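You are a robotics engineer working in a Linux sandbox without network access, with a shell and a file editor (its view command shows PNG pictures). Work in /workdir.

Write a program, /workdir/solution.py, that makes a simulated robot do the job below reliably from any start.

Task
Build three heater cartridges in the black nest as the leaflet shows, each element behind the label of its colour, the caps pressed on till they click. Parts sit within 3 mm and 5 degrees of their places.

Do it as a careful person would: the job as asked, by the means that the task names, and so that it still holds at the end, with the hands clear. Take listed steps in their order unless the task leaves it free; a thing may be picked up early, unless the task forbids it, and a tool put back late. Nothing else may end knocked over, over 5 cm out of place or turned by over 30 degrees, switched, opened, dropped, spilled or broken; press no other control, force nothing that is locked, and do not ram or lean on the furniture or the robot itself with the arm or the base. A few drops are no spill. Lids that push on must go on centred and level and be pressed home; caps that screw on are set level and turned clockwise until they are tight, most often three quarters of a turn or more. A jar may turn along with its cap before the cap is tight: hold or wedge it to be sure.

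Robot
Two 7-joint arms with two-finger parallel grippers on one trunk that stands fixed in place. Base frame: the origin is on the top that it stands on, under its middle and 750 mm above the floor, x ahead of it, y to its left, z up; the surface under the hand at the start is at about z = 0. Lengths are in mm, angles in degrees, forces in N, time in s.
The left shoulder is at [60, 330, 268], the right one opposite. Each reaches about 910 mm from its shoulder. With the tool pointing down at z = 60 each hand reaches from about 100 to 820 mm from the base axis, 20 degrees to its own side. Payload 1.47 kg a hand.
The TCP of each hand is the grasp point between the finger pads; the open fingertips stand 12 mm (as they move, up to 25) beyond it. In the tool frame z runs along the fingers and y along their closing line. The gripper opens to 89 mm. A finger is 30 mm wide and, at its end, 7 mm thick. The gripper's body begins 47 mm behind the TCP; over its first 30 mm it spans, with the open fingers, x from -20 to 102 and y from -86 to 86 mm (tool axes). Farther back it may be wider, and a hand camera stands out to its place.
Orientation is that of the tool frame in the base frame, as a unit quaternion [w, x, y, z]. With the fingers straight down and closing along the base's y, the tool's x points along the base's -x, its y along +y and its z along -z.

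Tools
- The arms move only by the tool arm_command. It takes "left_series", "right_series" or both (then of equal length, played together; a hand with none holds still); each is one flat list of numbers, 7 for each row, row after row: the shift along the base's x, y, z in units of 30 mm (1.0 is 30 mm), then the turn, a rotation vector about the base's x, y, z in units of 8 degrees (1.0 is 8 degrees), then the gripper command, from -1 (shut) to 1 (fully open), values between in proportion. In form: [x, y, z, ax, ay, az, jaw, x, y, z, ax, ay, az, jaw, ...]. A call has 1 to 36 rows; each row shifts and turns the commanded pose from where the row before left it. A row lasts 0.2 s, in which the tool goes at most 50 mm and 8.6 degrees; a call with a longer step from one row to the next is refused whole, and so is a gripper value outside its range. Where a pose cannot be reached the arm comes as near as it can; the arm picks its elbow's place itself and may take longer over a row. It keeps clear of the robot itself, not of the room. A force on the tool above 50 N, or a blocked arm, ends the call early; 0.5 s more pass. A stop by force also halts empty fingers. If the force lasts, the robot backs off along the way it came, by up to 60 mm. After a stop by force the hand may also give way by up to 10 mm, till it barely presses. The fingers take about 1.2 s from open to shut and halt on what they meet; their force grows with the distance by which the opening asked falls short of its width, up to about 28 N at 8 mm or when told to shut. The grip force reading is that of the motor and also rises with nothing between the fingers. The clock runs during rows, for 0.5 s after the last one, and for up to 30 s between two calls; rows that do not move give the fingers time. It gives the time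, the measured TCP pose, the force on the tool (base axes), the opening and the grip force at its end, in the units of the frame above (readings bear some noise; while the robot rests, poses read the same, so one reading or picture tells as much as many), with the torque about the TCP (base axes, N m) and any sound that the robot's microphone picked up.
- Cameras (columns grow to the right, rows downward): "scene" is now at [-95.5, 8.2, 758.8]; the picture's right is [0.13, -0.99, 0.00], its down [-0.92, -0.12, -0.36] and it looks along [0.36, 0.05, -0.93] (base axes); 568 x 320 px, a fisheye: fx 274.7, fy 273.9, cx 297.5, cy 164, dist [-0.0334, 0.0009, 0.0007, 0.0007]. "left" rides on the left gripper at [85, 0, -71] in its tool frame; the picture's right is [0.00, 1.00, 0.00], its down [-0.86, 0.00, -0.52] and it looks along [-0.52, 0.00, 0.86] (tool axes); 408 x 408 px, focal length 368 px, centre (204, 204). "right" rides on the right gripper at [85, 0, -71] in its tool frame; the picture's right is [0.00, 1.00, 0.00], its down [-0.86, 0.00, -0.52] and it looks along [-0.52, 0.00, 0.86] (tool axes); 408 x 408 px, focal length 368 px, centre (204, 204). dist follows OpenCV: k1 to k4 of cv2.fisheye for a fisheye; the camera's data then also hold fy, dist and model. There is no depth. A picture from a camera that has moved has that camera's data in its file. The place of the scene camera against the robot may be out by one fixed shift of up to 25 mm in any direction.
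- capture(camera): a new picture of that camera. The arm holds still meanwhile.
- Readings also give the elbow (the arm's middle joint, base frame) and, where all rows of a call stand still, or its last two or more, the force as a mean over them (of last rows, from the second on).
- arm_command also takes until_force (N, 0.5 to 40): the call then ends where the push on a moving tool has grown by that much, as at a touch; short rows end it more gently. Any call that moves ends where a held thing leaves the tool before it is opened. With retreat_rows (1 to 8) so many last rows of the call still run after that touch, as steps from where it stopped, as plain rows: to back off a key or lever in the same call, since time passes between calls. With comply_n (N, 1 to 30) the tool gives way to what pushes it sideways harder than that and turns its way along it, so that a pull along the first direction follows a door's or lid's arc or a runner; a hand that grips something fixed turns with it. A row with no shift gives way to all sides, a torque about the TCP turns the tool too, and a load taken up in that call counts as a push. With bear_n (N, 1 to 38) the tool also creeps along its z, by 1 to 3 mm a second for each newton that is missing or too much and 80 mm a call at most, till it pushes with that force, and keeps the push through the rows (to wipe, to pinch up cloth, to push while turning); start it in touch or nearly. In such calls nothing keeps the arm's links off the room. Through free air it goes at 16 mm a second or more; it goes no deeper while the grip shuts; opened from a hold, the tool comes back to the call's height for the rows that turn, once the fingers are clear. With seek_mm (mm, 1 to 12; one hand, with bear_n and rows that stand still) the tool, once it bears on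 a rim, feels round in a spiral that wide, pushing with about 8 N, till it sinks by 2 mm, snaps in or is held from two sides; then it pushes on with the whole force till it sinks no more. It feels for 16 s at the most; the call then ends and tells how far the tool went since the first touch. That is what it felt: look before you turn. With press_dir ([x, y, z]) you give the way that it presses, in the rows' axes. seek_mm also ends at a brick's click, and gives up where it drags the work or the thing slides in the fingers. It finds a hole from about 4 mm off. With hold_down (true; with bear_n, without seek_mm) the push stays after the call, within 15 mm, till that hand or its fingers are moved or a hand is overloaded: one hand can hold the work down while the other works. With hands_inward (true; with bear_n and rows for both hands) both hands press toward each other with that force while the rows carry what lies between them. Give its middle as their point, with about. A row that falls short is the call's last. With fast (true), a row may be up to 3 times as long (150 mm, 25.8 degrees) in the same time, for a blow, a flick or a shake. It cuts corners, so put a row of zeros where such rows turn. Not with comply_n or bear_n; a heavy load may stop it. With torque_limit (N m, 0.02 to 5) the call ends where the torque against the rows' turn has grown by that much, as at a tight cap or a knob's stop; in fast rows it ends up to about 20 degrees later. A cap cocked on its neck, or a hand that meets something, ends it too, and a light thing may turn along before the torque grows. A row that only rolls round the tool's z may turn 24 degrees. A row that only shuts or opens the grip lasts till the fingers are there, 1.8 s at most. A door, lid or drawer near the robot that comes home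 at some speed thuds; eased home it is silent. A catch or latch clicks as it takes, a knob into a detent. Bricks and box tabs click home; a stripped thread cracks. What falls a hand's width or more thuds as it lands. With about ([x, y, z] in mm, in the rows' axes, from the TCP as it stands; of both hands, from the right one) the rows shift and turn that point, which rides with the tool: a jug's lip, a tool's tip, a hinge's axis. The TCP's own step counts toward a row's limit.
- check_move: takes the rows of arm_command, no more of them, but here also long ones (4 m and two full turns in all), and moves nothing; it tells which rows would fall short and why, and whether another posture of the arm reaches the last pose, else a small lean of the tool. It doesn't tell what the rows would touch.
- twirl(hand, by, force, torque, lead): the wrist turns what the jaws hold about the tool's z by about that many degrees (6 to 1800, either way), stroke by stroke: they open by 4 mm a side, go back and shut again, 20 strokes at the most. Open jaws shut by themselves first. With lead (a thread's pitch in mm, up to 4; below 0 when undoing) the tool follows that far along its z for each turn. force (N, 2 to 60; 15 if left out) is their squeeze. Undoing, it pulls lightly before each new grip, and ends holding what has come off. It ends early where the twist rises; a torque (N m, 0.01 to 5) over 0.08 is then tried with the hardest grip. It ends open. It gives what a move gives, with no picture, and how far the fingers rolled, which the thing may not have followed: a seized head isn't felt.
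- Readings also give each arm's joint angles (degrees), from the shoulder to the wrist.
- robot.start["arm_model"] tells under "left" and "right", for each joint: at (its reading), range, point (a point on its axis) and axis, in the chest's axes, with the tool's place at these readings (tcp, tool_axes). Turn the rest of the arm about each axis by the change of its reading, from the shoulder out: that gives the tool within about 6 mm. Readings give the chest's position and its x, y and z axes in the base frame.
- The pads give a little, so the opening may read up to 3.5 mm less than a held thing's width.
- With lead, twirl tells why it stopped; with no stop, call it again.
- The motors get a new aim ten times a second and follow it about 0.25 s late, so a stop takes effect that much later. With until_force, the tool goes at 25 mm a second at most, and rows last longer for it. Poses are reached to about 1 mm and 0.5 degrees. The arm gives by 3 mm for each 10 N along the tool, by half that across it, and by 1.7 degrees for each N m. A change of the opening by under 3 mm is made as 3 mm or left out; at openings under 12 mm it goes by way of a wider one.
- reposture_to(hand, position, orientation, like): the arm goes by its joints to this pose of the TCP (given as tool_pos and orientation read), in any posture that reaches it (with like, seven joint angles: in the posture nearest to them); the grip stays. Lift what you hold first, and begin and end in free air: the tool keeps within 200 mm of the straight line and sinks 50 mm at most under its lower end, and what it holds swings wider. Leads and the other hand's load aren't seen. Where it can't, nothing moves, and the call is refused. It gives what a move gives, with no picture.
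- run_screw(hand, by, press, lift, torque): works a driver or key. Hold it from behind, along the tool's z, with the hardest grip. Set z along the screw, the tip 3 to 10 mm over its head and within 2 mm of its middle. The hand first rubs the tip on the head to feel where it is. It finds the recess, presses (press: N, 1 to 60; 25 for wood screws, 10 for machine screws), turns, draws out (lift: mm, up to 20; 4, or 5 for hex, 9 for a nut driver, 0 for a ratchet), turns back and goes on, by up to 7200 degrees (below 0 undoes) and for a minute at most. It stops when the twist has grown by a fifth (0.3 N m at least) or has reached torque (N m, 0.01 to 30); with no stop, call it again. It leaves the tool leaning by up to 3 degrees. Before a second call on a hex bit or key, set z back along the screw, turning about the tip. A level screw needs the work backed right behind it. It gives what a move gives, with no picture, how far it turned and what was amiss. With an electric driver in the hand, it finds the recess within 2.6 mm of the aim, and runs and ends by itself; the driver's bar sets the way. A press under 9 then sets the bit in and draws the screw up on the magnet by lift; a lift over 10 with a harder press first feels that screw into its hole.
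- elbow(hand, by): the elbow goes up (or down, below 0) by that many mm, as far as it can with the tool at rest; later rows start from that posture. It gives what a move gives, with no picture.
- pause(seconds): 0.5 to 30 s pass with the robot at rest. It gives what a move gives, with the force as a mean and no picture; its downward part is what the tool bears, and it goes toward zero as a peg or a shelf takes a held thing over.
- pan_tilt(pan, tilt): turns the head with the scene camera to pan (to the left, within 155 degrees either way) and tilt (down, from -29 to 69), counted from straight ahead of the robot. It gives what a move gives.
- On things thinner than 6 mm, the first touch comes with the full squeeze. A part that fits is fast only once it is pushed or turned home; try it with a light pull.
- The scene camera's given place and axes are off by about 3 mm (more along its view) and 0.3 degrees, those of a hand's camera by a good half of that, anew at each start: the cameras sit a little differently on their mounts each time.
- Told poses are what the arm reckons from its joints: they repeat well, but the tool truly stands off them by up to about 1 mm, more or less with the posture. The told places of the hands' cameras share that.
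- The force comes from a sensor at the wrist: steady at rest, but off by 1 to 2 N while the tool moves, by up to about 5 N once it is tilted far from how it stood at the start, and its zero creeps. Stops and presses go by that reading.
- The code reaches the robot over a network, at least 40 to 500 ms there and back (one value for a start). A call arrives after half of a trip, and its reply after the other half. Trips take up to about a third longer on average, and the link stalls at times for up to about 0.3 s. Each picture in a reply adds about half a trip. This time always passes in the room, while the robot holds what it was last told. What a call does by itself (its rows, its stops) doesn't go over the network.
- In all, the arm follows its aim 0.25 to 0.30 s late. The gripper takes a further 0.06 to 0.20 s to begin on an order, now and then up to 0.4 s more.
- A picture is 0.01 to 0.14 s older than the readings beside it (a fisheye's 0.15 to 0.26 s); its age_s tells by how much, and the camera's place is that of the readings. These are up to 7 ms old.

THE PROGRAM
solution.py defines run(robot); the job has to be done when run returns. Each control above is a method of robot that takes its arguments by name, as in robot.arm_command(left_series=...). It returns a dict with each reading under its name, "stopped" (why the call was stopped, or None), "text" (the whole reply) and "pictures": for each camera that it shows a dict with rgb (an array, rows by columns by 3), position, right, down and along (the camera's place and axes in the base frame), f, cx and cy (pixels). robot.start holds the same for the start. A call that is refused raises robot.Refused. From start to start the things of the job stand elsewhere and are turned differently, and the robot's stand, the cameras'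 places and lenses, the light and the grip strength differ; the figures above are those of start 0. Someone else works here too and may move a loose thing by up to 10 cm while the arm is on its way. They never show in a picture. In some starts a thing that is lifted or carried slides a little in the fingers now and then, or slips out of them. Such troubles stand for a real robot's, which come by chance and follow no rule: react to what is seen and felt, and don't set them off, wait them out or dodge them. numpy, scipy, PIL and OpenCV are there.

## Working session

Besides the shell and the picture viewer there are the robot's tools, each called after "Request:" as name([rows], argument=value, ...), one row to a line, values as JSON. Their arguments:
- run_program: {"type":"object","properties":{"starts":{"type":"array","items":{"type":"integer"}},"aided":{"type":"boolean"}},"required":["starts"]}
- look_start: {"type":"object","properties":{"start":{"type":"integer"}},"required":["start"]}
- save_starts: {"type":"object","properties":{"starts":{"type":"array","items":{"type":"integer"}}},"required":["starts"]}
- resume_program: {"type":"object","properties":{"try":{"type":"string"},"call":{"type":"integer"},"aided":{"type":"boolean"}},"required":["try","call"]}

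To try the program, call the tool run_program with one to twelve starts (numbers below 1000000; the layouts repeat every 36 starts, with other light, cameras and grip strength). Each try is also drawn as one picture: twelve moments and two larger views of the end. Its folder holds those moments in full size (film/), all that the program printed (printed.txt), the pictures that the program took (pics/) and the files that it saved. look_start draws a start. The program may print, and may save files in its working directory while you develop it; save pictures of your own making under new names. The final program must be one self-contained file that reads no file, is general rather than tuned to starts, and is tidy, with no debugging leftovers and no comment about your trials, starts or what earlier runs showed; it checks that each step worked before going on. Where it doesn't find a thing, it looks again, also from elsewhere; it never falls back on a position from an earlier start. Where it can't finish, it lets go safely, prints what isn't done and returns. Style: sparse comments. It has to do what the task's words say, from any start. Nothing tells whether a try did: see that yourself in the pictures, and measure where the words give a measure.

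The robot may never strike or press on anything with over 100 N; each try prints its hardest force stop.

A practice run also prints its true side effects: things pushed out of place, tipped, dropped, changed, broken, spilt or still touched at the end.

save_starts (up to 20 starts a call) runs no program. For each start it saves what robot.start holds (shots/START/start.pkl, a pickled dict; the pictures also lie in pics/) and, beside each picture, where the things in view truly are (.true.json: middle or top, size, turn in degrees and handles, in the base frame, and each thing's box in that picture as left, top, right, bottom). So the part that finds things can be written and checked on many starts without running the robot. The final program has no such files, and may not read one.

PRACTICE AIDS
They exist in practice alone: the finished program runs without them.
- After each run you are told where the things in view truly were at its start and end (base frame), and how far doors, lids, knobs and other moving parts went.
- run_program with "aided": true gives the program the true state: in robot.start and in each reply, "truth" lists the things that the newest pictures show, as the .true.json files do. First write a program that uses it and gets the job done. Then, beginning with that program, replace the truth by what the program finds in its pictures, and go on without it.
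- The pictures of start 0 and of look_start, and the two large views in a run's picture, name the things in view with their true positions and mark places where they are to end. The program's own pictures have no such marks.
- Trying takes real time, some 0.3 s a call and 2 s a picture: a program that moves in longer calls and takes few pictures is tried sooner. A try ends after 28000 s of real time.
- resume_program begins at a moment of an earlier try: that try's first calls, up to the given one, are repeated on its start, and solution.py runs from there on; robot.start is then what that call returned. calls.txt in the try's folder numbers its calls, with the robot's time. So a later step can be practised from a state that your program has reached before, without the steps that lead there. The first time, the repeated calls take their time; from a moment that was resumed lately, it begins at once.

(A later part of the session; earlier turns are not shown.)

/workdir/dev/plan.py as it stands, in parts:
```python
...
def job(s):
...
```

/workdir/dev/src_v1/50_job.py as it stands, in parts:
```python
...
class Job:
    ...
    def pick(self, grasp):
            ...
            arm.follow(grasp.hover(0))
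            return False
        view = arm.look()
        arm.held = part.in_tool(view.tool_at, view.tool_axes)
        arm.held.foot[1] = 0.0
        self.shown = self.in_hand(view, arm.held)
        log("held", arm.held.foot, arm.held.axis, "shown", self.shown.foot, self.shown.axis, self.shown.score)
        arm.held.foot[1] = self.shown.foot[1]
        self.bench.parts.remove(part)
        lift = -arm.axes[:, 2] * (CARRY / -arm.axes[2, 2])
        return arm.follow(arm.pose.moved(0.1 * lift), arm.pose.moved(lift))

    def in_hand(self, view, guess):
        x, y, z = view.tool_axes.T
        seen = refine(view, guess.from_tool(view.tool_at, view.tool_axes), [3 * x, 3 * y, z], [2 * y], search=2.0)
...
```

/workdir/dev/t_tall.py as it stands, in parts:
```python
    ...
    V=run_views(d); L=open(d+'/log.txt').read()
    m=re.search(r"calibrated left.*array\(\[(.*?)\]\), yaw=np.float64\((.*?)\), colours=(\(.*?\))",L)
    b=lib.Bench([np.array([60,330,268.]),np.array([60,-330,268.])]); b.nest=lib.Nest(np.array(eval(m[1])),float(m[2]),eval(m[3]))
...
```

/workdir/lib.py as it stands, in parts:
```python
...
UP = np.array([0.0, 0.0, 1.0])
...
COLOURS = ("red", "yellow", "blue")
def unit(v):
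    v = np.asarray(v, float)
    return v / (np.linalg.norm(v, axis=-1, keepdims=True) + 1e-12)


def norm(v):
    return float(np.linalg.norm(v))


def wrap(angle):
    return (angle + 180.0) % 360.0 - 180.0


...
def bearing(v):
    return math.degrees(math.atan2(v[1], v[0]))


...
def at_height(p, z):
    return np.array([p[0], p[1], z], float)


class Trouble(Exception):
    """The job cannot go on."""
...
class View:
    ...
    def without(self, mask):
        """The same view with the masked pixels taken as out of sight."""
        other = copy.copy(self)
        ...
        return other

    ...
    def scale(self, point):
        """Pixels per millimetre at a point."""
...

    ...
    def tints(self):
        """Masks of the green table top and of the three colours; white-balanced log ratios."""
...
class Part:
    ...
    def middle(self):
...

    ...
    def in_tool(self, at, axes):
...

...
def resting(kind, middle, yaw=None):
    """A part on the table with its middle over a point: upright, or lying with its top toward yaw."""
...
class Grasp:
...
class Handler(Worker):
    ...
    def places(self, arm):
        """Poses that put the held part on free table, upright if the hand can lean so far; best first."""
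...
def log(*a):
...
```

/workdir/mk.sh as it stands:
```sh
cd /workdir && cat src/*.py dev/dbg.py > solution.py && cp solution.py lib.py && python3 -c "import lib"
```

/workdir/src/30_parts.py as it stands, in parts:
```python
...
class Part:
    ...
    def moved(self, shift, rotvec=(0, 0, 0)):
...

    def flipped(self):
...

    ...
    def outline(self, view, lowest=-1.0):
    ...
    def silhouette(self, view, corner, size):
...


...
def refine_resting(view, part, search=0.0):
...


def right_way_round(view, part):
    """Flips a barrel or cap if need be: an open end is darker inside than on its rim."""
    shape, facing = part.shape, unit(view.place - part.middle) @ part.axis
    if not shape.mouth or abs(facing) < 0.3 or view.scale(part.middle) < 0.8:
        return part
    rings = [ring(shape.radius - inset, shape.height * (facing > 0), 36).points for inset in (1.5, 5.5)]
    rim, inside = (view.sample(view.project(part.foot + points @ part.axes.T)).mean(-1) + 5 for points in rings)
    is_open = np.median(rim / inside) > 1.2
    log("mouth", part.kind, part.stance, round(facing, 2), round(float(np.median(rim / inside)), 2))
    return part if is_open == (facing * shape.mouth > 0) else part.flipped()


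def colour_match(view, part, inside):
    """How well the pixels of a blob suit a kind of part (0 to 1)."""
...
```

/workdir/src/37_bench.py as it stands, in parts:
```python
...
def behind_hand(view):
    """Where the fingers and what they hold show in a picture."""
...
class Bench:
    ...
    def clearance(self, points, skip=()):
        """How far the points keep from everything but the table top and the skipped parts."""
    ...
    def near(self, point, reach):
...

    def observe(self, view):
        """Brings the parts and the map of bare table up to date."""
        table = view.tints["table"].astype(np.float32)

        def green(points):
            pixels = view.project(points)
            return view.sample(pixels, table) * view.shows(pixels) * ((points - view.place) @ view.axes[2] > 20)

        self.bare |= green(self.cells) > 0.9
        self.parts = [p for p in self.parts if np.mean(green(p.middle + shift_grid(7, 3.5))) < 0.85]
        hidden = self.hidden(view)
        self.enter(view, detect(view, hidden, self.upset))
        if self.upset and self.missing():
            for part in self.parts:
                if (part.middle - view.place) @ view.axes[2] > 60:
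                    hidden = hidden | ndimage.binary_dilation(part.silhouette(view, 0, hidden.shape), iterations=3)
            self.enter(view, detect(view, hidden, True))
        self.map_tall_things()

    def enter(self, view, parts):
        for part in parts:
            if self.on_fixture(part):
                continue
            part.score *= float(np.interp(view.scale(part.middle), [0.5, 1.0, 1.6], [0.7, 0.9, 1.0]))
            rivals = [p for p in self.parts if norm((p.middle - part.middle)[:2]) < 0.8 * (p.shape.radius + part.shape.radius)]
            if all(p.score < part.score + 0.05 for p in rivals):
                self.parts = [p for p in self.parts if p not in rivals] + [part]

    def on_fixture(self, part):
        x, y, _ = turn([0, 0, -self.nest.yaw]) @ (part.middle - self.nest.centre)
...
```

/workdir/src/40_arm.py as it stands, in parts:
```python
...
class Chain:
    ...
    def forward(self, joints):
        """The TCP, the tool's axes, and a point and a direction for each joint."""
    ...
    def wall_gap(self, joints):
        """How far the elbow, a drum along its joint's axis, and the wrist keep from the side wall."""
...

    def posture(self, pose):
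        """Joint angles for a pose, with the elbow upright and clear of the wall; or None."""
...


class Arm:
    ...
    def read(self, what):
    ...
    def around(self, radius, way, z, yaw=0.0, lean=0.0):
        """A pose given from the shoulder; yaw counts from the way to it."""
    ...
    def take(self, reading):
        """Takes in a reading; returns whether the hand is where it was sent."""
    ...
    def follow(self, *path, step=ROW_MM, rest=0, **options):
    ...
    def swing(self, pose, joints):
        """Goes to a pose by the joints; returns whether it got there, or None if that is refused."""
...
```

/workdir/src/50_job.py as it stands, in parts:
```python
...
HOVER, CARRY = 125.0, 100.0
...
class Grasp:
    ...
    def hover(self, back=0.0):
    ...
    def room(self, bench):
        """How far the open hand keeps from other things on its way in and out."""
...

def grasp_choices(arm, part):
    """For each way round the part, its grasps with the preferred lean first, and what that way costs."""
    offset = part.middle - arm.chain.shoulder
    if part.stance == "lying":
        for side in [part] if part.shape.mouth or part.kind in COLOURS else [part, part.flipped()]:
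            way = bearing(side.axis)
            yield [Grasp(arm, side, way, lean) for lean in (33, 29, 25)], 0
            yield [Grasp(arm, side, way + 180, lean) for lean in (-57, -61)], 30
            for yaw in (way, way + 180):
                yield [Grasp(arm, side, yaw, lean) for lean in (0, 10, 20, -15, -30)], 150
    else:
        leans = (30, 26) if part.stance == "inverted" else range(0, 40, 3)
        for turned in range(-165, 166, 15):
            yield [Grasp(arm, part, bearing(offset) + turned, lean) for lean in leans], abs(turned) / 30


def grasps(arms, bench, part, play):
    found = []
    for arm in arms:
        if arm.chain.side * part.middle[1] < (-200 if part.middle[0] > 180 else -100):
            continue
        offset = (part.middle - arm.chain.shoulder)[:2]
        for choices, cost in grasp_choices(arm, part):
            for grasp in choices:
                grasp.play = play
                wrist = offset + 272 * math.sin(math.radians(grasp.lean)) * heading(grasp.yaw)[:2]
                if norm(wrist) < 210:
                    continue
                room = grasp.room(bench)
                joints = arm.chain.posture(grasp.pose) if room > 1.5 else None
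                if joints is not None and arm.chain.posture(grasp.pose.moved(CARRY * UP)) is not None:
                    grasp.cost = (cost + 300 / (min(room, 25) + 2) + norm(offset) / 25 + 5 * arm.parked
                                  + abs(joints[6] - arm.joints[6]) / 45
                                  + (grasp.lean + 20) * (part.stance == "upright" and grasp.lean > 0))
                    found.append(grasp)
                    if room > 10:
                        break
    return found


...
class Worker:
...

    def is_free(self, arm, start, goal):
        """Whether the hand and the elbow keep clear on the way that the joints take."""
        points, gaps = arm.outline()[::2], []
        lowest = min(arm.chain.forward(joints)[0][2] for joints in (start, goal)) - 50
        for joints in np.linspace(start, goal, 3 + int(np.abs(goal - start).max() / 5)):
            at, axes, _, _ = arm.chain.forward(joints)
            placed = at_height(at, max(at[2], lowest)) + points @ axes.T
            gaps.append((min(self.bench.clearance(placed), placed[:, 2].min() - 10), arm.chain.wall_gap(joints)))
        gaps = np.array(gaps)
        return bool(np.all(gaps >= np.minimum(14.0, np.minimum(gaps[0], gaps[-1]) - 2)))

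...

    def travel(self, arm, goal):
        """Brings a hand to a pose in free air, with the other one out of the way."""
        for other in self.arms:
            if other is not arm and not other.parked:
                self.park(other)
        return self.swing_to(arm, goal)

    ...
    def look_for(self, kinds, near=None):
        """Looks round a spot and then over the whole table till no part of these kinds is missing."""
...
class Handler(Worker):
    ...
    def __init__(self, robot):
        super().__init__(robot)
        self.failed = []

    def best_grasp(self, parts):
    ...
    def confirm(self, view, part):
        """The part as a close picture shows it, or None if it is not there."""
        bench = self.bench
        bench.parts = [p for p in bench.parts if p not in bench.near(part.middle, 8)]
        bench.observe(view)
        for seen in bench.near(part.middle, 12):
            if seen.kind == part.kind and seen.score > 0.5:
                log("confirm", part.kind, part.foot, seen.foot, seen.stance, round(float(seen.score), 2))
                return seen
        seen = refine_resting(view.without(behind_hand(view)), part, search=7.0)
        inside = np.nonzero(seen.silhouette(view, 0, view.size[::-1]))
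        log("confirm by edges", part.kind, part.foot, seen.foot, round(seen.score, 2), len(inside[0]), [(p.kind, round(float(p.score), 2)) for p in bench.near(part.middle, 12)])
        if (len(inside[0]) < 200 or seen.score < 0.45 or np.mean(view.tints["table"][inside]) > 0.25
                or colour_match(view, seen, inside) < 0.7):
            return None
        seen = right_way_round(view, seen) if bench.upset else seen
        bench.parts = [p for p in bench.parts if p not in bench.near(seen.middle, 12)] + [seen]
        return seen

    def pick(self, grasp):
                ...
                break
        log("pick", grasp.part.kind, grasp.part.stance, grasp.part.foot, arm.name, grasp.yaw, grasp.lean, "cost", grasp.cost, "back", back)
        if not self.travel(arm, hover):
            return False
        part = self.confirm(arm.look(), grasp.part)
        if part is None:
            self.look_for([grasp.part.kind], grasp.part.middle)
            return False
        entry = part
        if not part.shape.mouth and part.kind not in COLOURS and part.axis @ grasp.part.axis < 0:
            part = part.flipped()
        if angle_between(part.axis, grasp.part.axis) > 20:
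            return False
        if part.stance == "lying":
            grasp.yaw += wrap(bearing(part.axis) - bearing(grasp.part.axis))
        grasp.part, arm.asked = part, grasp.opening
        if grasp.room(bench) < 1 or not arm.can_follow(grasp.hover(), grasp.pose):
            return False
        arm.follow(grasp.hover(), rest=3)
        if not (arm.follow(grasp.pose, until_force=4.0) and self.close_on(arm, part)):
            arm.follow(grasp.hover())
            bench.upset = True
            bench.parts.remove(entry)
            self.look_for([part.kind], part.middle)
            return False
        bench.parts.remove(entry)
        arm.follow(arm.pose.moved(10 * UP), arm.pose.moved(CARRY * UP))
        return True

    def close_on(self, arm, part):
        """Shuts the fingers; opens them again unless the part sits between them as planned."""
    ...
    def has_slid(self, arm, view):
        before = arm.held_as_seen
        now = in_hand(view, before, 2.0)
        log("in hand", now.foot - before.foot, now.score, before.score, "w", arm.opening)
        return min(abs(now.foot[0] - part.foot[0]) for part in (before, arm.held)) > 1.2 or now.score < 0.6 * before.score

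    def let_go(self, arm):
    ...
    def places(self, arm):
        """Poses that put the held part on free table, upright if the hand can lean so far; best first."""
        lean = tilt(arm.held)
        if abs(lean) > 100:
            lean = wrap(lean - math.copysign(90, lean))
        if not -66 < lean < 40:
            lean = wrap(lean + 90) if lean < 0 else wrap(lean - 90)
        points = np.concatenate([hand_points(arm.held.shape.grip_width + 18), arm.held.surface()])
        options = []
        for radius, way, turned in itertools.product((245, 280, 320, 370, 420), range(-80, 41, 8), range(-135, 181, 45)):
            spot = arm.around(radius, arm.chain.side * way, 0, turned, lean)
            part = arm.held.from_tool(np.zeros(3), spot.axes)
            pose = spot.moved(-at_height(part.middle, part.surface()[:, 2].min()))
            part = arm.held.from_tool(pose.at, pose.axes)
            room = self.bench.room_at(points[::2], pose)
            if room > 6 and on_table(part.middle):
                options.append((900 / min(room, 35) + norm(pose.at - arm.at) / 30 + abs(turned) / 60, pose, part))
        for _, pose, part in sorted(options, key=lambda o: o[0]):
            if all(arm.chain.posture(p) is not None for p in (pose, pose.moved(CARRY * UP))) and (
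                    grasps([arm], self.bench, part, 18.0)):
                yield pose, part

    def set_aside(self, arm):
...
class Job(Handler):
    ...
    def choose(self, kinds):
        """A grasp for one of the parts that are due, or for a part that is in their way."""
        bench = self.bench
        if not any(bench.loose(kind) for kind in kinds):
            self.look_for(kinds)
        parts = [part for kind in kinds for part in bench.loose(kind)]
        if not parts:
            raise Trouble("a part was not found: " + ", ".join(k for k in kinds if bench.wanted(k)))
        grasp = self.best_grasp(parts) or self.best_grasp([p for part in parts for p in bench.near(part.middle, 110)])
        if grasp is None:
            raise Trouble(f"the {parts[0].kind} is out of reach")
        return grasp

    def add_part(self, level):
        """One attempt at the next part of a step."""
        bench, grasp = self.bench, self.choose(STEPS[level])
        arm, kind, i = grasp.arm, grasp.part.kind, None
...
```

```bash
cd /workdir && grep -H -B3 "^DROPPED" runs/01[4-7]_start{14,53}/log.txt 2>/dev/null | sed -e 's/np.float64//g' -e 's/  */ /g' | cut -c1-260; grep -h "^in hand" runs/01[67]_*/log.txt | sed 's/\[ */[/' | awk '{x=$3; sub(/\[/,"",x); if (x>0.9||x<-0.9) print}' | cut -c1-100
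```

```text
runs/016_start14/log.txt-swing [ 64. -33. 0. 160. -0. 54. 0.] [ 0. -0. -0. 0. -0. -0. 0.]
runs/016_start14/log.txt-left at [182.5 77.8 153. ] err [-0.65 0.1 -1.01] F [-0.4, 0.4, -0.3] w 19.5 4.9 t 318.9 gap 691 stops so far: 1, the hardest at 50 N
runs/016_start14/log.txt-left at [183. 78. 112.] err [-0.15 0.3 32.99] F [-0.1, 0.0, 0.1] w 17.6 0.2 t 321.1 gap 690 stops so far: 1, the hardest at 50 N | stopped in row 3 (left hand): the held thing left the tool; the commanded pose is now the measured one
runs/016_start14/log.txt:DROPPED wick [182.55 78.68 77.99]
--
runs/016_start14/log.txt-PIC 73 right
runs/016_start14/log.txt-held [10.61 0. 27.48] [-0.26 0. -0.97] seen [-0.35 -0.1 0. ] 0.67
runs/016_start14/log.txt-right at [ 116.4 -175.8 129.7] err [0.16 0.72 0.41] F [0.5, -0.1, -0.1] w 19.2 0.1 t 549.6 gap 66 heard: thud | stops so far: 1, the hardest at 50 N | stopped in row 6 (right hand): the held thing left the tool; the commanded pose is n
runs/016_start14/log.txt:DROPPED seal [ 117.45 -172.9 104.4 ]
--
runs/017_start53/log.txt-refused Pose(at=array([ 1.06, -4.83, 380. ]), yaw=(-127.77070397010755), lean=0.0) [100.02 -25.68 0. 116.64 0. 89.03 -27.74] it found no way there; nothing moved
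runs/017_start53/log.txt-swing [100. -26. 0. 117. 0. 89. -28.] [-1. -5. 0. 11. -2. -1. 6.]
runs/017_start53/log.txt-left at [ 19.6 34.8 328.5] err [ 18.54 39.63 -51.5 ] F [0.3, -0.1, 0.0] w 24.0 0.0 t 164.0 gap 679 heard: thud | stopped (left hand): the held thing left the tool; the commanded pose is now the measured one
runs/017_start53/log.txt:DROPPED barrel [ 20.41 35.96 299.83]
in hand [-0.21  0.11  0.  ] 0.8 0.67 w 8.0
in hand [1.36 0.05 0.  ] 0.59 0.69 w 8.0
in hand [-0.64 -0.03  0.  ] 0.41 0.39 w 20.0
in hand [-0.25  0.03  0.  ] 0.47 0.51 w 19.6
in hand [-0.01 -0.01  0.  ] 0.58 0.58 w 22.4
in hand [-0.16 -0.01  0.  ] 0.64 0.57 w 38.4
in hand [-0.03  0.03  0.  ] 0.63 0.59 w 38.8
in hand [-0.04  0.02  0.  ] 0.68 0.61 w 31.4
in hand [-0.03  0.01 -0.  ] 0.69 0.76 w 32.0
in hand [1.16 0.32 0.  ] 0.6 0.7 w 7.7
in hand [-0.37  0.09 -0.  ] 0.66 0.55 w 8.0
in hand [0.95 0.16 0.  ] 0.58 0.57 w 8.0
in hand [-0.07 -0.02  0.  ] 0.36 0.41 w 19.5
in hand [-0.11  0.01  0.  ] 0.48 0.54 w 19.5
in hand [-0.07  1.55  0.  ] 0.51 0.59 w 22.4
in hand [-0.09 -1.09  0.  ] 0.5 0.61 w 23.0
in hand [-0.29  0.03  0.  ] 0.66 0.63 w 38.7
in hand [-0.33  0.06  0.  ] 0.72 0.68 w 38.7
in hand [-0.07  0.04  0.  ] 0.62 0.64 w 38.4
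in hand [-0.05 -0.02  0.  ] 0.7 0.74 w 31.9
in hand [-0.21  0.13 -0.  ] 0.67 0.75 w 8.0
in hand [-0.25  0.1  -0.  ] 0.34 0.44 w 19.9
in hand [2.32 -0.01  0.  ] 0.49 0.55 w 22.5
in hand [-0.2   0.03 -0.  ] 0.68 0.57 w 38.9
in hand [-0.26  0.05  0.  ] 0.54 0.61 w 38.9
in hand [-0.02  0.01  0.  ] 0.72 0.75 w 31.1
in hand [-0.01 -0.04  0.  ] 0.69 0.71 w 31.1
in hand [1.26 -0.1   0.  ] 0.68 0.58 w 7.6
in hand [-0.35 -0.17 -0.  ] 0.4 0.41 w 19.6
in hand [-0.05  0.17  0.  ] 0.57 0.56 w 23.2
in hand [-0.21  0.1  -0.  ] 0.67 0.6 w 38.3
in hand [-0.21  0.03  0.  ] 0.67 0.61 w 38.9
in hand [-0.01  0.02 -0.  ] 0.77 0.72 w 31.2
in hand [-0.08  0.05 -0.  ] 0.73 0.75 w 30.8
in hand [-0.11  0.07 -0.  ] 0.77 0.74 w 8.0
in hand [-0.06 -1.15 -0.  ] 0.58 0.59 w 23.2
in hand [-0.01  0.05 -0.  ] 0.59 0.54 w 38.0
in hand [-0.4   0.09 -0.  ] 0.57 0.55 w 38.8
in hand [-0.05  0.04  0.  ] 0.73 0.73 w 31.9
in hand [1.29  0.27 -0.  ] 0.57 0.63 w 7.6
in hand [-0.    1.69  0.  ] 0.56 0.58 w 22.8
in hand [-0.08 -0.03 -0.  ] 0.57 0.61 w 22.4
in hand [-0.25 -0.   -0.  ] 0.58 0.56 w 38.8
in hand [-0.26  0.02 -0.  ] 0.66 0.56 w 38.8
in hand [1.26 0.29 0.  ] 0.64 0.51 w 8.1
in hand [0.99 0.13 0.  ] 0.63 0.58 w 8.1
in hand [1.22  0.56 -0.  ] 0.58 0.66 w 8.1
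in hand [-0.04  0.03 -0.  ] 0.41 0.47 w 20.0
in hand [-0.03  0.01 -0.  ] 0.58 0.63 w 22.8
in hand [-0.02 -0.01 -0.  ] 0.77 0.76 w 32.0
in hand [-0.01  0.2  -0.  ] 0.77 0.68 w 8.0
in hand [1.09  0.11 -0.  ] 0.65 0.7 w 8.0
in hand [-0.02 -0.03 -0.  ] 0.59 0.62 w 22.8
in hand [-0.03 -0.03 -0.  ] 0.57 0.63 w 22.8
in hand [-0.24  0.03  0.  ] 0.65 0.61 w 38.4
in hand [-0.    0.02  0.  ] 0.74 0.75 w 31.3
in hand [-0.02  0.02  0.  ] 0.65 0.67 w 31.1
in hand [1.55 -0.14 -0.  ] 0.74 0.72 w 7.6
in hand [-0.08 -0.2   0.  ] 0.73 0.64 w 7.9
in hand [1.59 -0.52 -0.  ] 0.65 0.66 w 7.9
in hand [-0.06  0.    0.  ] 0.44 0.51 w 20.0
in hand [-0.03  0.03  0.  ] 0.7 0.67 w 31.2
in hand [1.07 0.01 0.  ] 0.67 0.81 w 8.1
in hand [-0.06  0.09  0.  ] 0.67 0.73 w 7.5
in hand [-0.22  0.02  0.  ] 0.42 0.49 w 20.0
in hand [-0.12  1.87  0.  ] 0.5 0.54 w 20.0
in hand [-0.01  0.02  0.  ] 0.59 0.61 w 23.1
in hand [-0.05 -0.01 -0.  ] 0.5 0.53 w 23.1
in hand [-0.    1.68  0.  ] 0.55 0.61 w 23.1
in hand [-0.07  0.03  0.  ] 0.67 0.61 w 38.7
in hand [-0.07  0.01  0.  ] 0.62 0.61 w 38.7
in hand [-0.55 -0.08 -0.  ] 0.69 0.73 w 31.2
in hand [-0.01 -0.01 -0.  ] 0.43 0.41 w 19.2
in hand [-0.  0. -0.] 0.59 0.64 w 22.8
in hand [-0.09  0.06 -0.  ] 0.63 0.61 w 38.4
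in hand [-0.05  0.07  0.  ] 0.66 0.64 w 38.7
in hand [-0.08  0.11 -0.  ] 0.55 0.62 w 7.9
in hand [1.34  0.16 -0.  ] 0.55 0.75 w 7.9
in hand [1.4  -0.01 -0.  ] 0.52 0.59 w 7.9
in hand [-0.29  0.11  0.  ] 0.48 0.41 w 19.6
in hand [-0.09  0.05  0.  ] 0.5 0.46 w 19.6
in hand [-0.04  0.03 -0.  ] 0.53 0.54 w 22.4
in hand [-0.22  0.04  0.  ] 0.65 0.58 w 38.7
in hand [1.31 0.2  0.  ] 0.75 0.65 w 8.0
in hand [-0.13  0.    0.  ] 0.46 0.44 w 19.5
in hand [0.96 1.3  0.  ] 0.4 0.44 w 19.5
in hand [-0.    0.06  0.  ] 0.68 0.66 w 38.8
in hand [-0.02  0.04 -0.  ] 0.67 0.62 w 38.8
in hand [-0.18  0.    0.  ] 0.7 0.6 w 38.8
in hand [-0.24  0.22  0.  ] 0.71 0.43 w 7.7
in hand [0.99 -0.05  0.  ] 0.66 0.79 w 8.0
in hand [0.95 0.38 0.  ] 0.66 0.62 w 7.7
in hand [-0.01 -0.07 -0.  ] 0.39 0.4 w 19.6
in hand [-0.09 -0.06  0.  ] 0.53 0.57 w 22.8
in hand [-0.14 -0.03  0.  ] 0.53 0.54 w 22.4
in hand [-0.01 -0.08  0.  ] 0.56 0.56 w 22.0
in hand [-0.33  0.05 -0.  ] 0.67 0.64 w 38.5
in hand [-0.    0.06 -0.  ] 0.66 0.65 w 38.8
in hand [-0.14  0.06 -0.  ] 0.67 0.58 w 38.5
in hand [0.95 -0.    0.  ] 0.81 0.75 w 7.4
in hand [-0.02  0.03  0.  ] 0.77 0.8 w 8.2
in hand [-0.1   0.02  0.  ] 0.49 0.55 w 19.5
in hand [-0.18  0.01  0.  ] 0.53 0.46 w 19.9
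in hand [-0.02 -0.28  0.  ] 0.6 0.67 w 23.0
in hand [-0.1   0.06 -0.  ] 0.73 0.71 w 38.6
in hand [-0.06  0.02  0.  ] 0.66 0.59 w 38.6
in hand [-0.01  0.02 -0.  ] 0.74 0.73 w 31.5
in hand [-0.1   1.59 -0.  ] 0.38 0.42 w 19.6
in hand [-0.37  0.07 -0.  ] 0.49 0.5 w 19.6
in hand [-0.1   0.03 -0.  ] 0.57 0.57 w 22.8
in hand [-0.03 -0.03 -0.  ] 0.69 0.62 w 38.4
in hand [-0.05 -0.02 -0.  ] 0.66 0.57 w 38.9
in hand [-0.02  0.02 -0.  ] 0.78 0.75 w 31.9
in hand [-0.02  0.06  0.  ] 0.73 0.77 w 31.3
in hand [1.3 -0.1  0. ] 0.72 0.7 w 8.0
in hand [-0.   -0.03 -0.  ] 0.44 0.54 w 19.5
in hand [-0.15  0.05  0.  ] 0.7 0.6 w 38.9
in hand [-0.01  0.05  0.  ] 0.65 0.58 w 38.9
in hand [1.47 0.03 0.  ] 0.57 0.64 w 8.1
in hand [-0.13  0.25  0.  ] 0.47 0.62 w 8.1
in hand [-0.18  1.51 -0.  ] 0.42 0.46 w 19.5
in hand [-0.57  1.97 -0.  ] 0.46 0.48 w 19.5
in hand [-0.    0.02 -0.  ] 0.59 0.58 w 22.5
```

```bash
cd /workdir && cp -r src dev/src_v3 && python3 - <<'EOF'
import re
def sub(f,a,b,n=1):
    s=open(f).read(); assert s.count(a)>=1,(f,a); open(f,'w').write(s.replace(a,b) if n==0 else s.replace(a,b,n))
P='src/30_parts.py'; B='src/37_bench.py'; J='src/50_job.py'; A='src/40_arm.py'
sub(P,'''def right_way_round(view, part):
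    """Flips a barrel or cap if need be: an open end is darker inside than on its rim."""
    shape, facing = part.shape, unit(view.place - part.middle) @ part.axis
    if not shape.mouth or abs(facing) < 0.3 or view.scale(part.middle) < 0.8:
        return part
''','''def shows_end(view, part):
    return abs(unit(view.place - part.middle) @ part.axis) > 0.3 and view.scale(part.middle) > 0.8


def as_before(view, part, earlier):
    """Keeps the way in which a part was thought to point, unless the picture tells it."""
    told = part.kind in COLOURS or (part.shape.mouth and shows_end(view, part))
    return part.flipped() if not told and part.kind == earlier.kind and part.axis @ earlier.axis < -0.7 else part


def right_way_round(view, part):
    """Flips a barrel or cap if need be: an open end is darker inside than on its rim."""
    shape, facing = part.shape, unit(view.place - part.middle) @ part.axis
    if not shape.mouth or not shows_end(view, part):
        return part
''')
sub(B,'''            if all(p.score < part.score + 0.05 for p in rivals):
                self.parts = [p for p in self.parts if p not in rivals] + [part]
''','''            if all(p.score < part.score + 0.05 for p in rivals):
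                part = as_before(view, part, rivals[0]) if rivals else part
                self.parts = [p for p in self.parts if p not in rivals] + [part]
''')
sub(J,'''        bench.parts = [p for p in bench.parts if p not in bench.near(part.middle, 8)]
        bench.observe(view)
        for seen in bench.near(part.middle, 12):
            if seen.kind == part.kind and seen.score > 0.5:
                log("confirm", part.kind, part.foot, seen.foot, seen.stance, round(float(seen.score), 2))
                return seen
        seen = refine_resting(view.without(behind_hand(view)), part, search=7.0)
        inside = np.nonzero(seen.silhouette(view, 0, view.size[::-1]))
        log("confirm by edges", part.kind, part.foot, seen.foot, round(seen.score, 2), len(inside[0]), [(p.kind, round(float(p.score), 2)) for p in bench.near(part.middle, 12)])
        if (len(inside[0]) < 200 or seen.score < 0.45 or np.mean(view.tints["table"][inside]) > 0.25
                or colour_match(view, seen, inside) < 0.7):
            return None
        seen = right_way_round(view, seen) if bench.upset else seen
        bench.parts = [p for p in bench.parts if p not in bench.near(seen.middle, 12)] + [seen]
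        return seen
''','''        bench.forget(part.middle, 8)
        bench.observe(view)
        seen = next((p for p in bench.near(part.middle, 12) if p.kind == part.kind and p.score > 0.5), None)
        if seen is None:
            seen = refine_resting(view.without(behind_hand(view)), part, search=7.0)
            inside = np.nonzero(seen.silhouette(view, 0, view.size[::-1]))
            log("confirm by edges", part.kind, part.foot, seen.foot, round(seen.score, 2), len(inside[0]), [(p.kind, round(float(p.score), 2)) for p in bench.near(part.middle, 12)])
            if (len(inside[0]) < 200 or seen.score < 0.45 or np.mean(view.tints["table"][inside]) > 0.25
                    or colour_match(view, seen, inside) < 0.7):
                return None
            seen = right_way_round(view, seen) if bench.upset else seen
        seen = as_before(view, seen, part)
        log("confirm", part.kind, part.foot, seen.foot, seen.stance, round(float(seen.score), 2))
        bench.forget(seen.middle, 12)
        bench.parts.append(seen)
        return seen
''')
sub(B,'''    def observe(self, view):''','''    def forget(self, point, reach):
        self.parts = [p for p in self.parts if norm((p.middle - point)[:2]) >= reach]

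    def observe(self, view):''')
sub(J,'''        entry = part
        if not part.shape.mouth and part.kind not in COLOURS and part.axis @ grasp.part.axis < 0:
            part = part.flipped()
        if angle''','''        if angle''')
sub(J,'''        if not (arm.follow(grasp.pose, until_force=4.0) and self.close_on(arm, part)):
            arm.follow(grasp.hover())
            bench.upset = True
            bench.parts.remove(entry)
            self.look_for([part.kind], part.middle)
            return False
        bench.parts.remove(entry)
''','''        bench.parts.remove(part)
        if not (arm.follow(grasp.pose, until_force=4.0) and self.close_on(arm, part)):
            arm.follow(grasp.hover())
            self.look_for([part.kind], part.middle)
            return False
''')
# stopgap grasps
sub(J,'''def grasp_choices(arm, part):
    """For each way round the part, its grasps with the preferred lean first, and what that way costs."""
''','''def grasp_choices(arm, part, stopgaps):
    """For each way round the part, its grasps with the preferred lean first, and what that way costs.

    A stopgap only serves to take the part to where a better grasp can be had.
    """
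''')
sub(J,'''            for yaw in (way, way + 180):
''','''            for yaw in (way, way + 180) if stopgaps else ():
''')
sub(J,'''else range(0, 40, 3)''','''else range(0, 40 if stopgaps else 1, 3)''')
sub(J,'''def grasps(arms, bench, part, play):''','''def grasps(arms, bench, part, play=18.0, stopgaps=True):''')
sub(J,'''in grasp_choices(arm, part):''','''in grasp_choices(arm, part, stopgaps):''')
sub(J,'''                options.append((900 / min(room, 35) + norm(pose.at - arm.at) / 30 + abs(turned) / 60, pose, part))
        for _, pose, part in sorted(options, key=lambda o: o[0]):
            if all(arm.chain.posture(p) is not None for p in (pose, pose.moved(CARRY * UP))) and (
                    grasps([arm], self.bench, part, 18.0)):
                yield pose, part
''','''                crowding = sum(max(150 - norm((part.middle - p.middle)[:2]), 0) for p in self.hemmed_in)
                options.append((900 / min(room, 35) + norm(pose.at - arm.at) / 30 + abs(turned) / 60 + crowding, pose, part))
        options.sort(key=lambda o: o[0])
        for stopgaps in (False, True):
            for _, pose, part in options:
                if all(arm.chain.posture(p) is not None for p in (pose, pose.moved(CARRY * UP))) and any(
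                        grasp.room(self.bench) > 8 for grasp in grasps([arm], self.bench, part, stopgaps=stopgaps)):
                    yield pose, part
''')
sub(J,'''        self.failed = []
''','''        self.failed, self.hemmed_in = [], []
''')
sub(J,'''        grasp = self.best_grasp(parts) or self.best_grasp([p for part in parts for p in bench.near(part.middle, 110)])
        if grasp is None:
            raise Trouble(f"the {parts[0].kind} is out of reach")
        return grasp
''','''        grasp = self.best_grasp(parts)
        self.hemmed_in = [] if grasp else parts
        for other in [p for part in self.hemmed_in for p in bench.near(part.middle, 130) if p not in parts]:
            grasp = grasp or self.best_grasp([other])
        if grasp is None:
            raise Trouble(f"the {parts[0].kind} is out of reach")
        return grasp
''')
# routes
a=open(J).read()
i=a.index('    def is_free(self'); k=a.index('    def travel(self')
a=a[:i]+'''    def gaps(self, arm, start, goal):
        """How far the hand and the elbow keep clear along the way that the joints take."""
        points, gaps = arm.outline()[::2], []
        lowest = min(arm.chain.forward(joints)[0][2] for joints in (start, goal)) - 50
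        for joints in np.linspace(start, goal, 3 + int(np.abs(goal - start).max() / 5)):
            at, axes, _, _ = arm.chain.forward(joints)
            placed = at_height(at, max(at[2], lowest)) + points @ axes.T
            gaps.append((min(self.bench.clearance(placed), placed[:, 2].min() - 10), arm.chain.wall_gap(joints)))
        return np.array(gaps)

    def is_free(self, arm, postures):
        """Whether a route keeps clear; its first and last legs may come as near as its ends are."""
        legs = [self.gaps(arm, a, b) for a, b in zip([arm.joints] + postures, postures)]
        wanted = np.full((len(legs), 2), 14.0)
        for end in (0, -1):
            wanted[end] = np.minimum(wanted[end], legs[end][end] - 2)
        return all(np.all(leg >= least) for leg, least in zip(legs, wanted))

    def routes(self, arm, goal):
        """Lists of poses that end at the goal: straight there, then by ever wider and higher ways."""
        def via(pose, radius, z, sector, lean):
            offset, side = pose.at - arm.chain.shoulder, arm.chain.side
            way = side * np.clip(side * bearing(offset), -sector, sector + 20)
            return arm.around(max(norm(offset[:2]), radius) if z < 300 else radius, way, max(pose.at[2], z),
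                              np.clip(wrap(pose.yaw - bearing(offset)), -165, 165), pose.lean * lean)

        yield [goal]
        for how in ((0, 150, 45, 1), (290, 160, 55, 0), (290, 210, 55, 0), (340, 380, 50, 0), (290, 380, 70, 0)):
            first, last = via(arm.pose, *how), via(goal, *how)
            yield from ([last, goal], [first, goal], [first, last, goal])

    def swing_to(self, arm, goal):
        if arm.chain.posture(goal) is None:
            return False
        for route in self.routes(arm, goal):
            postures = [arm.chain.posture(pose) for pose in route]
            if all(joints is not None for joints in postures) and self.is_free(arm, postures):
                for pose, joints in zip(route, postures):
                    arrived = arm.swing(pose, joints)
                    if not arrived:
                        break
                if arrived is not None or (pose is goal and len(route) > 1 and pose_high(route)):
                    return bool(arrived)
        log("no route", arm.pose, goal)
        return False

'''+a[k:]
a=a.replace('''(pose is goal and len(route) > 1 and pose_high(route))''','''(pose is goal and len(route) > 1 and route[-2].at[2] > 200)''')
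open(J,'w').write(a)
sub(J,'''        return min(abs(now.foot[0] - part.foot[0]) for part in (before, arm.held)) > 1.2 or now.score < 0.6 * before.score
''','''        shift = min(abs(now.foot[0] - part.foot[0]) for part in (before, arm.held))
        return shift > (1.8 if before.kind in COLOURS else 1.2) or now.score < 0.6 * before.score
''')
EOF
sh mk.sh; sed -n '/def swing_to/,/def travel/p' src/50_job.py
```

```text
    def swing_to(self, arm, goal):
        if arm.chain.posture(goal) is None:
            return False
        for route in self.routes(arm, goal):
            postures = [arm.chain.posture(pose) for pose in route]
            if all(joints is not None for joints in postures) and self.is_free(arm, postures):
                for pose, joints in zip(route, postures):
                    arrived = arm.swing(pose, joints)
                    if not arrived:
                        break
                if arrived is not None or (pose is goal and len(route) > 1 and route[-2].at[2] > 200):
                    return bool(arrived)
        log("no route", arm.pose, goal)
        return False

    def travel(self, arm, goal):
```

```bash
cd /workdir/dev && cat > t_places.py <<'EOF'
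from plan import *
import itertools
lib.log=lambda *a:0
for s in (0,2,7,12,28):
    j=job(s); b=j.bench
    for arm in j.arms:
        for kind,yaw_off,lean in (('barrel',0,0),('barrel',180,0),('red',0,33),('cap',0,-57),('seal',180,0)):
            p=lib.resting(kind,np.array([330,arm.chain.side*300,0.]),20)
            g=lib.Grasp(arm,p,20+yaw_off+(180 if lean<0 else 0),lean)
            arm.held=p.in_tool(g.pose.at,g.pose.axes); arm.at=g.pose.at+100*lib.UP; arm.axes=g.pose.axes
            t=time.time(); o=list(itertools.islice(j.places(arm),1))
            if not o: print(s,arm.name,kind,'NONE'); continue
            pose,part=o[0]; G=lib.grasps([arm],b,part,stopgaps=False)
            print(s,arm.name,kind,yaw_off,lean,'->',part.stance,part.middle.round(),round(pose.yaw),round(pose.lean),[ (g.lean) for g in G][:3],round(time.time()-t,1))
EOF
timeout 550 python3 t_places.py
```

```text
0 left barrel 0 0 -> lying [340. 330.  16.] 0 0 [33] 0.7
0 left barrel 180 0 -> lying [340. 330.  16.] -45 0 [25] 0.7
0 left red 0 33 -> upright [337. 291.  33.] -98 -64 [0, 0, 0] 1.0
0 left cap 0 -57 -> upright [337. 291.   8.] -8 33 [0, 0, 0] 0.9
0 left seal 180 0 -> lying [340. 330.  12.] 0 0 [33] 0.7
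0 right barrel 0 0 -> lying [ 416. -432.   16.] -16 0 [33] 0.7
0 right barrel 180 0 -> lying [ 416. -432.   16.] 29 0 [33, -57] 0.7
0 right red 0 33 -> upright [ 476. -388.   33.] 37 -64 [0, 0, 0] 1.1
0 right cap 0 -57 -> upright [ 416. -432.    8.] -16 33 [0, 0, 0] 0.9
0 right seal 180 0 -> lying [ 416. -432.   12.] -16 0 [33] 0.7
2 left barrel 0 0 -> lying [380. 330.  16.] 45 0 [33, -57] 0.6
2 left barrel 180 0 -> lying [337. 369.  16.] -82 0 [33, -57] 0.7
2 left red 0 33 -> upright [305. 330.  33.] -90 -64 [0, 0, 0] 1.1
2 left cap 0 -57 -> upright [380. 330.   8.] 45 33 [0, 0, 0] 1.0
2 left seal 180 0 -> lying [380. 330.  12.] 45 0 [33, -57] 0.7
2 right barrel 0 0 -> lying [ 340. -330.   16.] 0 0 [33] 0.6
2 right barrel 180 0 -> lying [ 340. -330.   16.] -45 0 [25] 0.6
2 right red 0 33 -> upright [ 296. -398.   33.] -106 -64 [0, 0, 0] 1.1
2 right cap 0 -57 -> upright [ 340. -330.    8.] 0 33 [0, 0, 0] 0.9
2 right seal 180 0 -> lying [ 340. -330.   12.] 0 0 [33] 0.7
7 left barrel 0 0 -> lying [337. 369.  16.] 8 0 [33] 0.7
7 left barrel 180 0 -> lying [380. 330.  16.] -45 0 [33, -57] 0.7
7 left red 0 33 -> upright [340. 330.  33.] -90 -64 [0, 0, 0] 1.1
7 left cap 0 -57 -> upright [337. 369.   8.] 8 33 [0, 0, 0] 0.9
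7 left seal 180 0 -> lying [337. 369.  12.] 8 0 [33] 0.7
7 right barrel 0 0 -> lying [ 380. -330.   16.] 0 0 [33] 0.7
7 right barrel 180 0 -> lying [ 380. -330.   16.] -45 0 [33, -57] 0.7
7 right red 0 33 -> upright [ 430. -330.   33.] 45 -64 [0, 0, 0] 1.1
7 right cap 0 -57 -> upright [ 380. -330.    8.] 0 33 [0, 0, 0] 1.0
7 right seal 180 0 -> lying [ 380. -330.   12.] 0 0 [33] 0.7
12 left barrel 0 0 -> lying [305. 330.  16.] 0 0 [33, 29] 0.7
12 left barrel 180 0 -> lying [337. 369.  16.] 53 0 [25] 0.7
12 left red 0 33 -> upright [303. 364.  33.] -82 -64 [0, 0, 0] 1.1
12 left cap 0 -57 -> upright [430. 330.   8.] 0 33 [0, 0, 0] 1.0
12 left seal 180 0 -> lying [305. 330.  12.] 0 0 [33, 29] 0.7
12 right barrel 0 0 -> lying [ 337. -291.   16.] 8 0 [33] 0.7
12 right barrel 180 0 -> lying [ 337. -291.   16.] -37 0 [25] 0.6
12 right red 0 33 -> upright [ 430. -330.   33.] -45 -64 [0, 0, 0] 1.0
12 right cap 0 -57 -> upright [ 340. -330.    8.] 0 33 [0, 0, 0] 0.9
12 right seal 180 0 -> lying [ 337. -291.   12.] 8 0 [33] 0.6
28 left barrel 0 0 -> lying [340. 330.  16.] 0 0 [33] 0.7
28 left barrel 180 0 -> lying [340. 330.  16.] -45 0 [25] 0.6
28 left red 0 33 -> upright [337. 291.  33.] -98 -64 [0, 0, 0] 1.1
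28 left cap 0 -57 -> upright [340. 330.   8.] 0 33 [0, 0, 0] 1.0
28 left seal 180 0 -> lying [340. 330.  12.] 0 0 [33] 0.7
28 right barrel 0 0 -> lying [ 340. -330.   16.] 0 0 [33] 0.7
28 right barrel 180 0 -> lying [ 340. -330.   16.] -45 0 [25] 0.6
28 right red 0 33 -> upright [ 426. -278.   33.] 53 -64 [0, 0, 0] 1.1
28 right cap 0 -57 -> upright [ 340. -330.    8.] 0 33 [0, 0, 0] 1.0
28 right seal 180 0 -> lying [ 303. -296.   12.] 8 0 [33] 0.7
```

```bash
cd /workdir && python3 - <<'EOF'
def sub(f,a,b,n=1):
    s=open(f).read(); assert s.count(a)>=1,(f,a); open(f,'w').write(s.replace(a,b,n))
J='src/50_job.py'
sub(J,"crowding = sum(max(150 - norm((part.middle - p.middle)[:2]), 0) for p in self.hemmed_in)","crowding = sum(max(reach - norm((part.middle - p)[:2]), 0) for p, reach in self.keep_free)")
sub(J,"self.failed, self.hemmed_in = [], []","self.failed, self.keep_free = [], []")
sub(J,'''        self.hemmed_in = [] if grasp else parts
        for other in [p for part in self.hemmed_in for p in bench.near(part.middle, 130) if p not in parts]:
            grasp = grasp or self.best_grasp([other])
        if grasp is None:
            raise Trouble(f"the {parts[0].kind} is out of reach")
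''','''        hemmed_in = [] if grasp else parts
        for other in [p for part in hemmed_in for p in bench.near(part.middle, 130) if p not in parts]:
            grasp = grasp or self.best_grasp([other])
        if grasp is None:
            raise Trouble(f"the {parts[0].kind} is out of reach")
        self.keep_free = [(grasp.part.middle, 40)] + [(part.middle, 150) for part in hemmed_in]
''')
EOF
sh mk.sh && cat lib.py dev/x_topple.py > solution.py && python3 -c "import solution"
```

```text
(no output)
```

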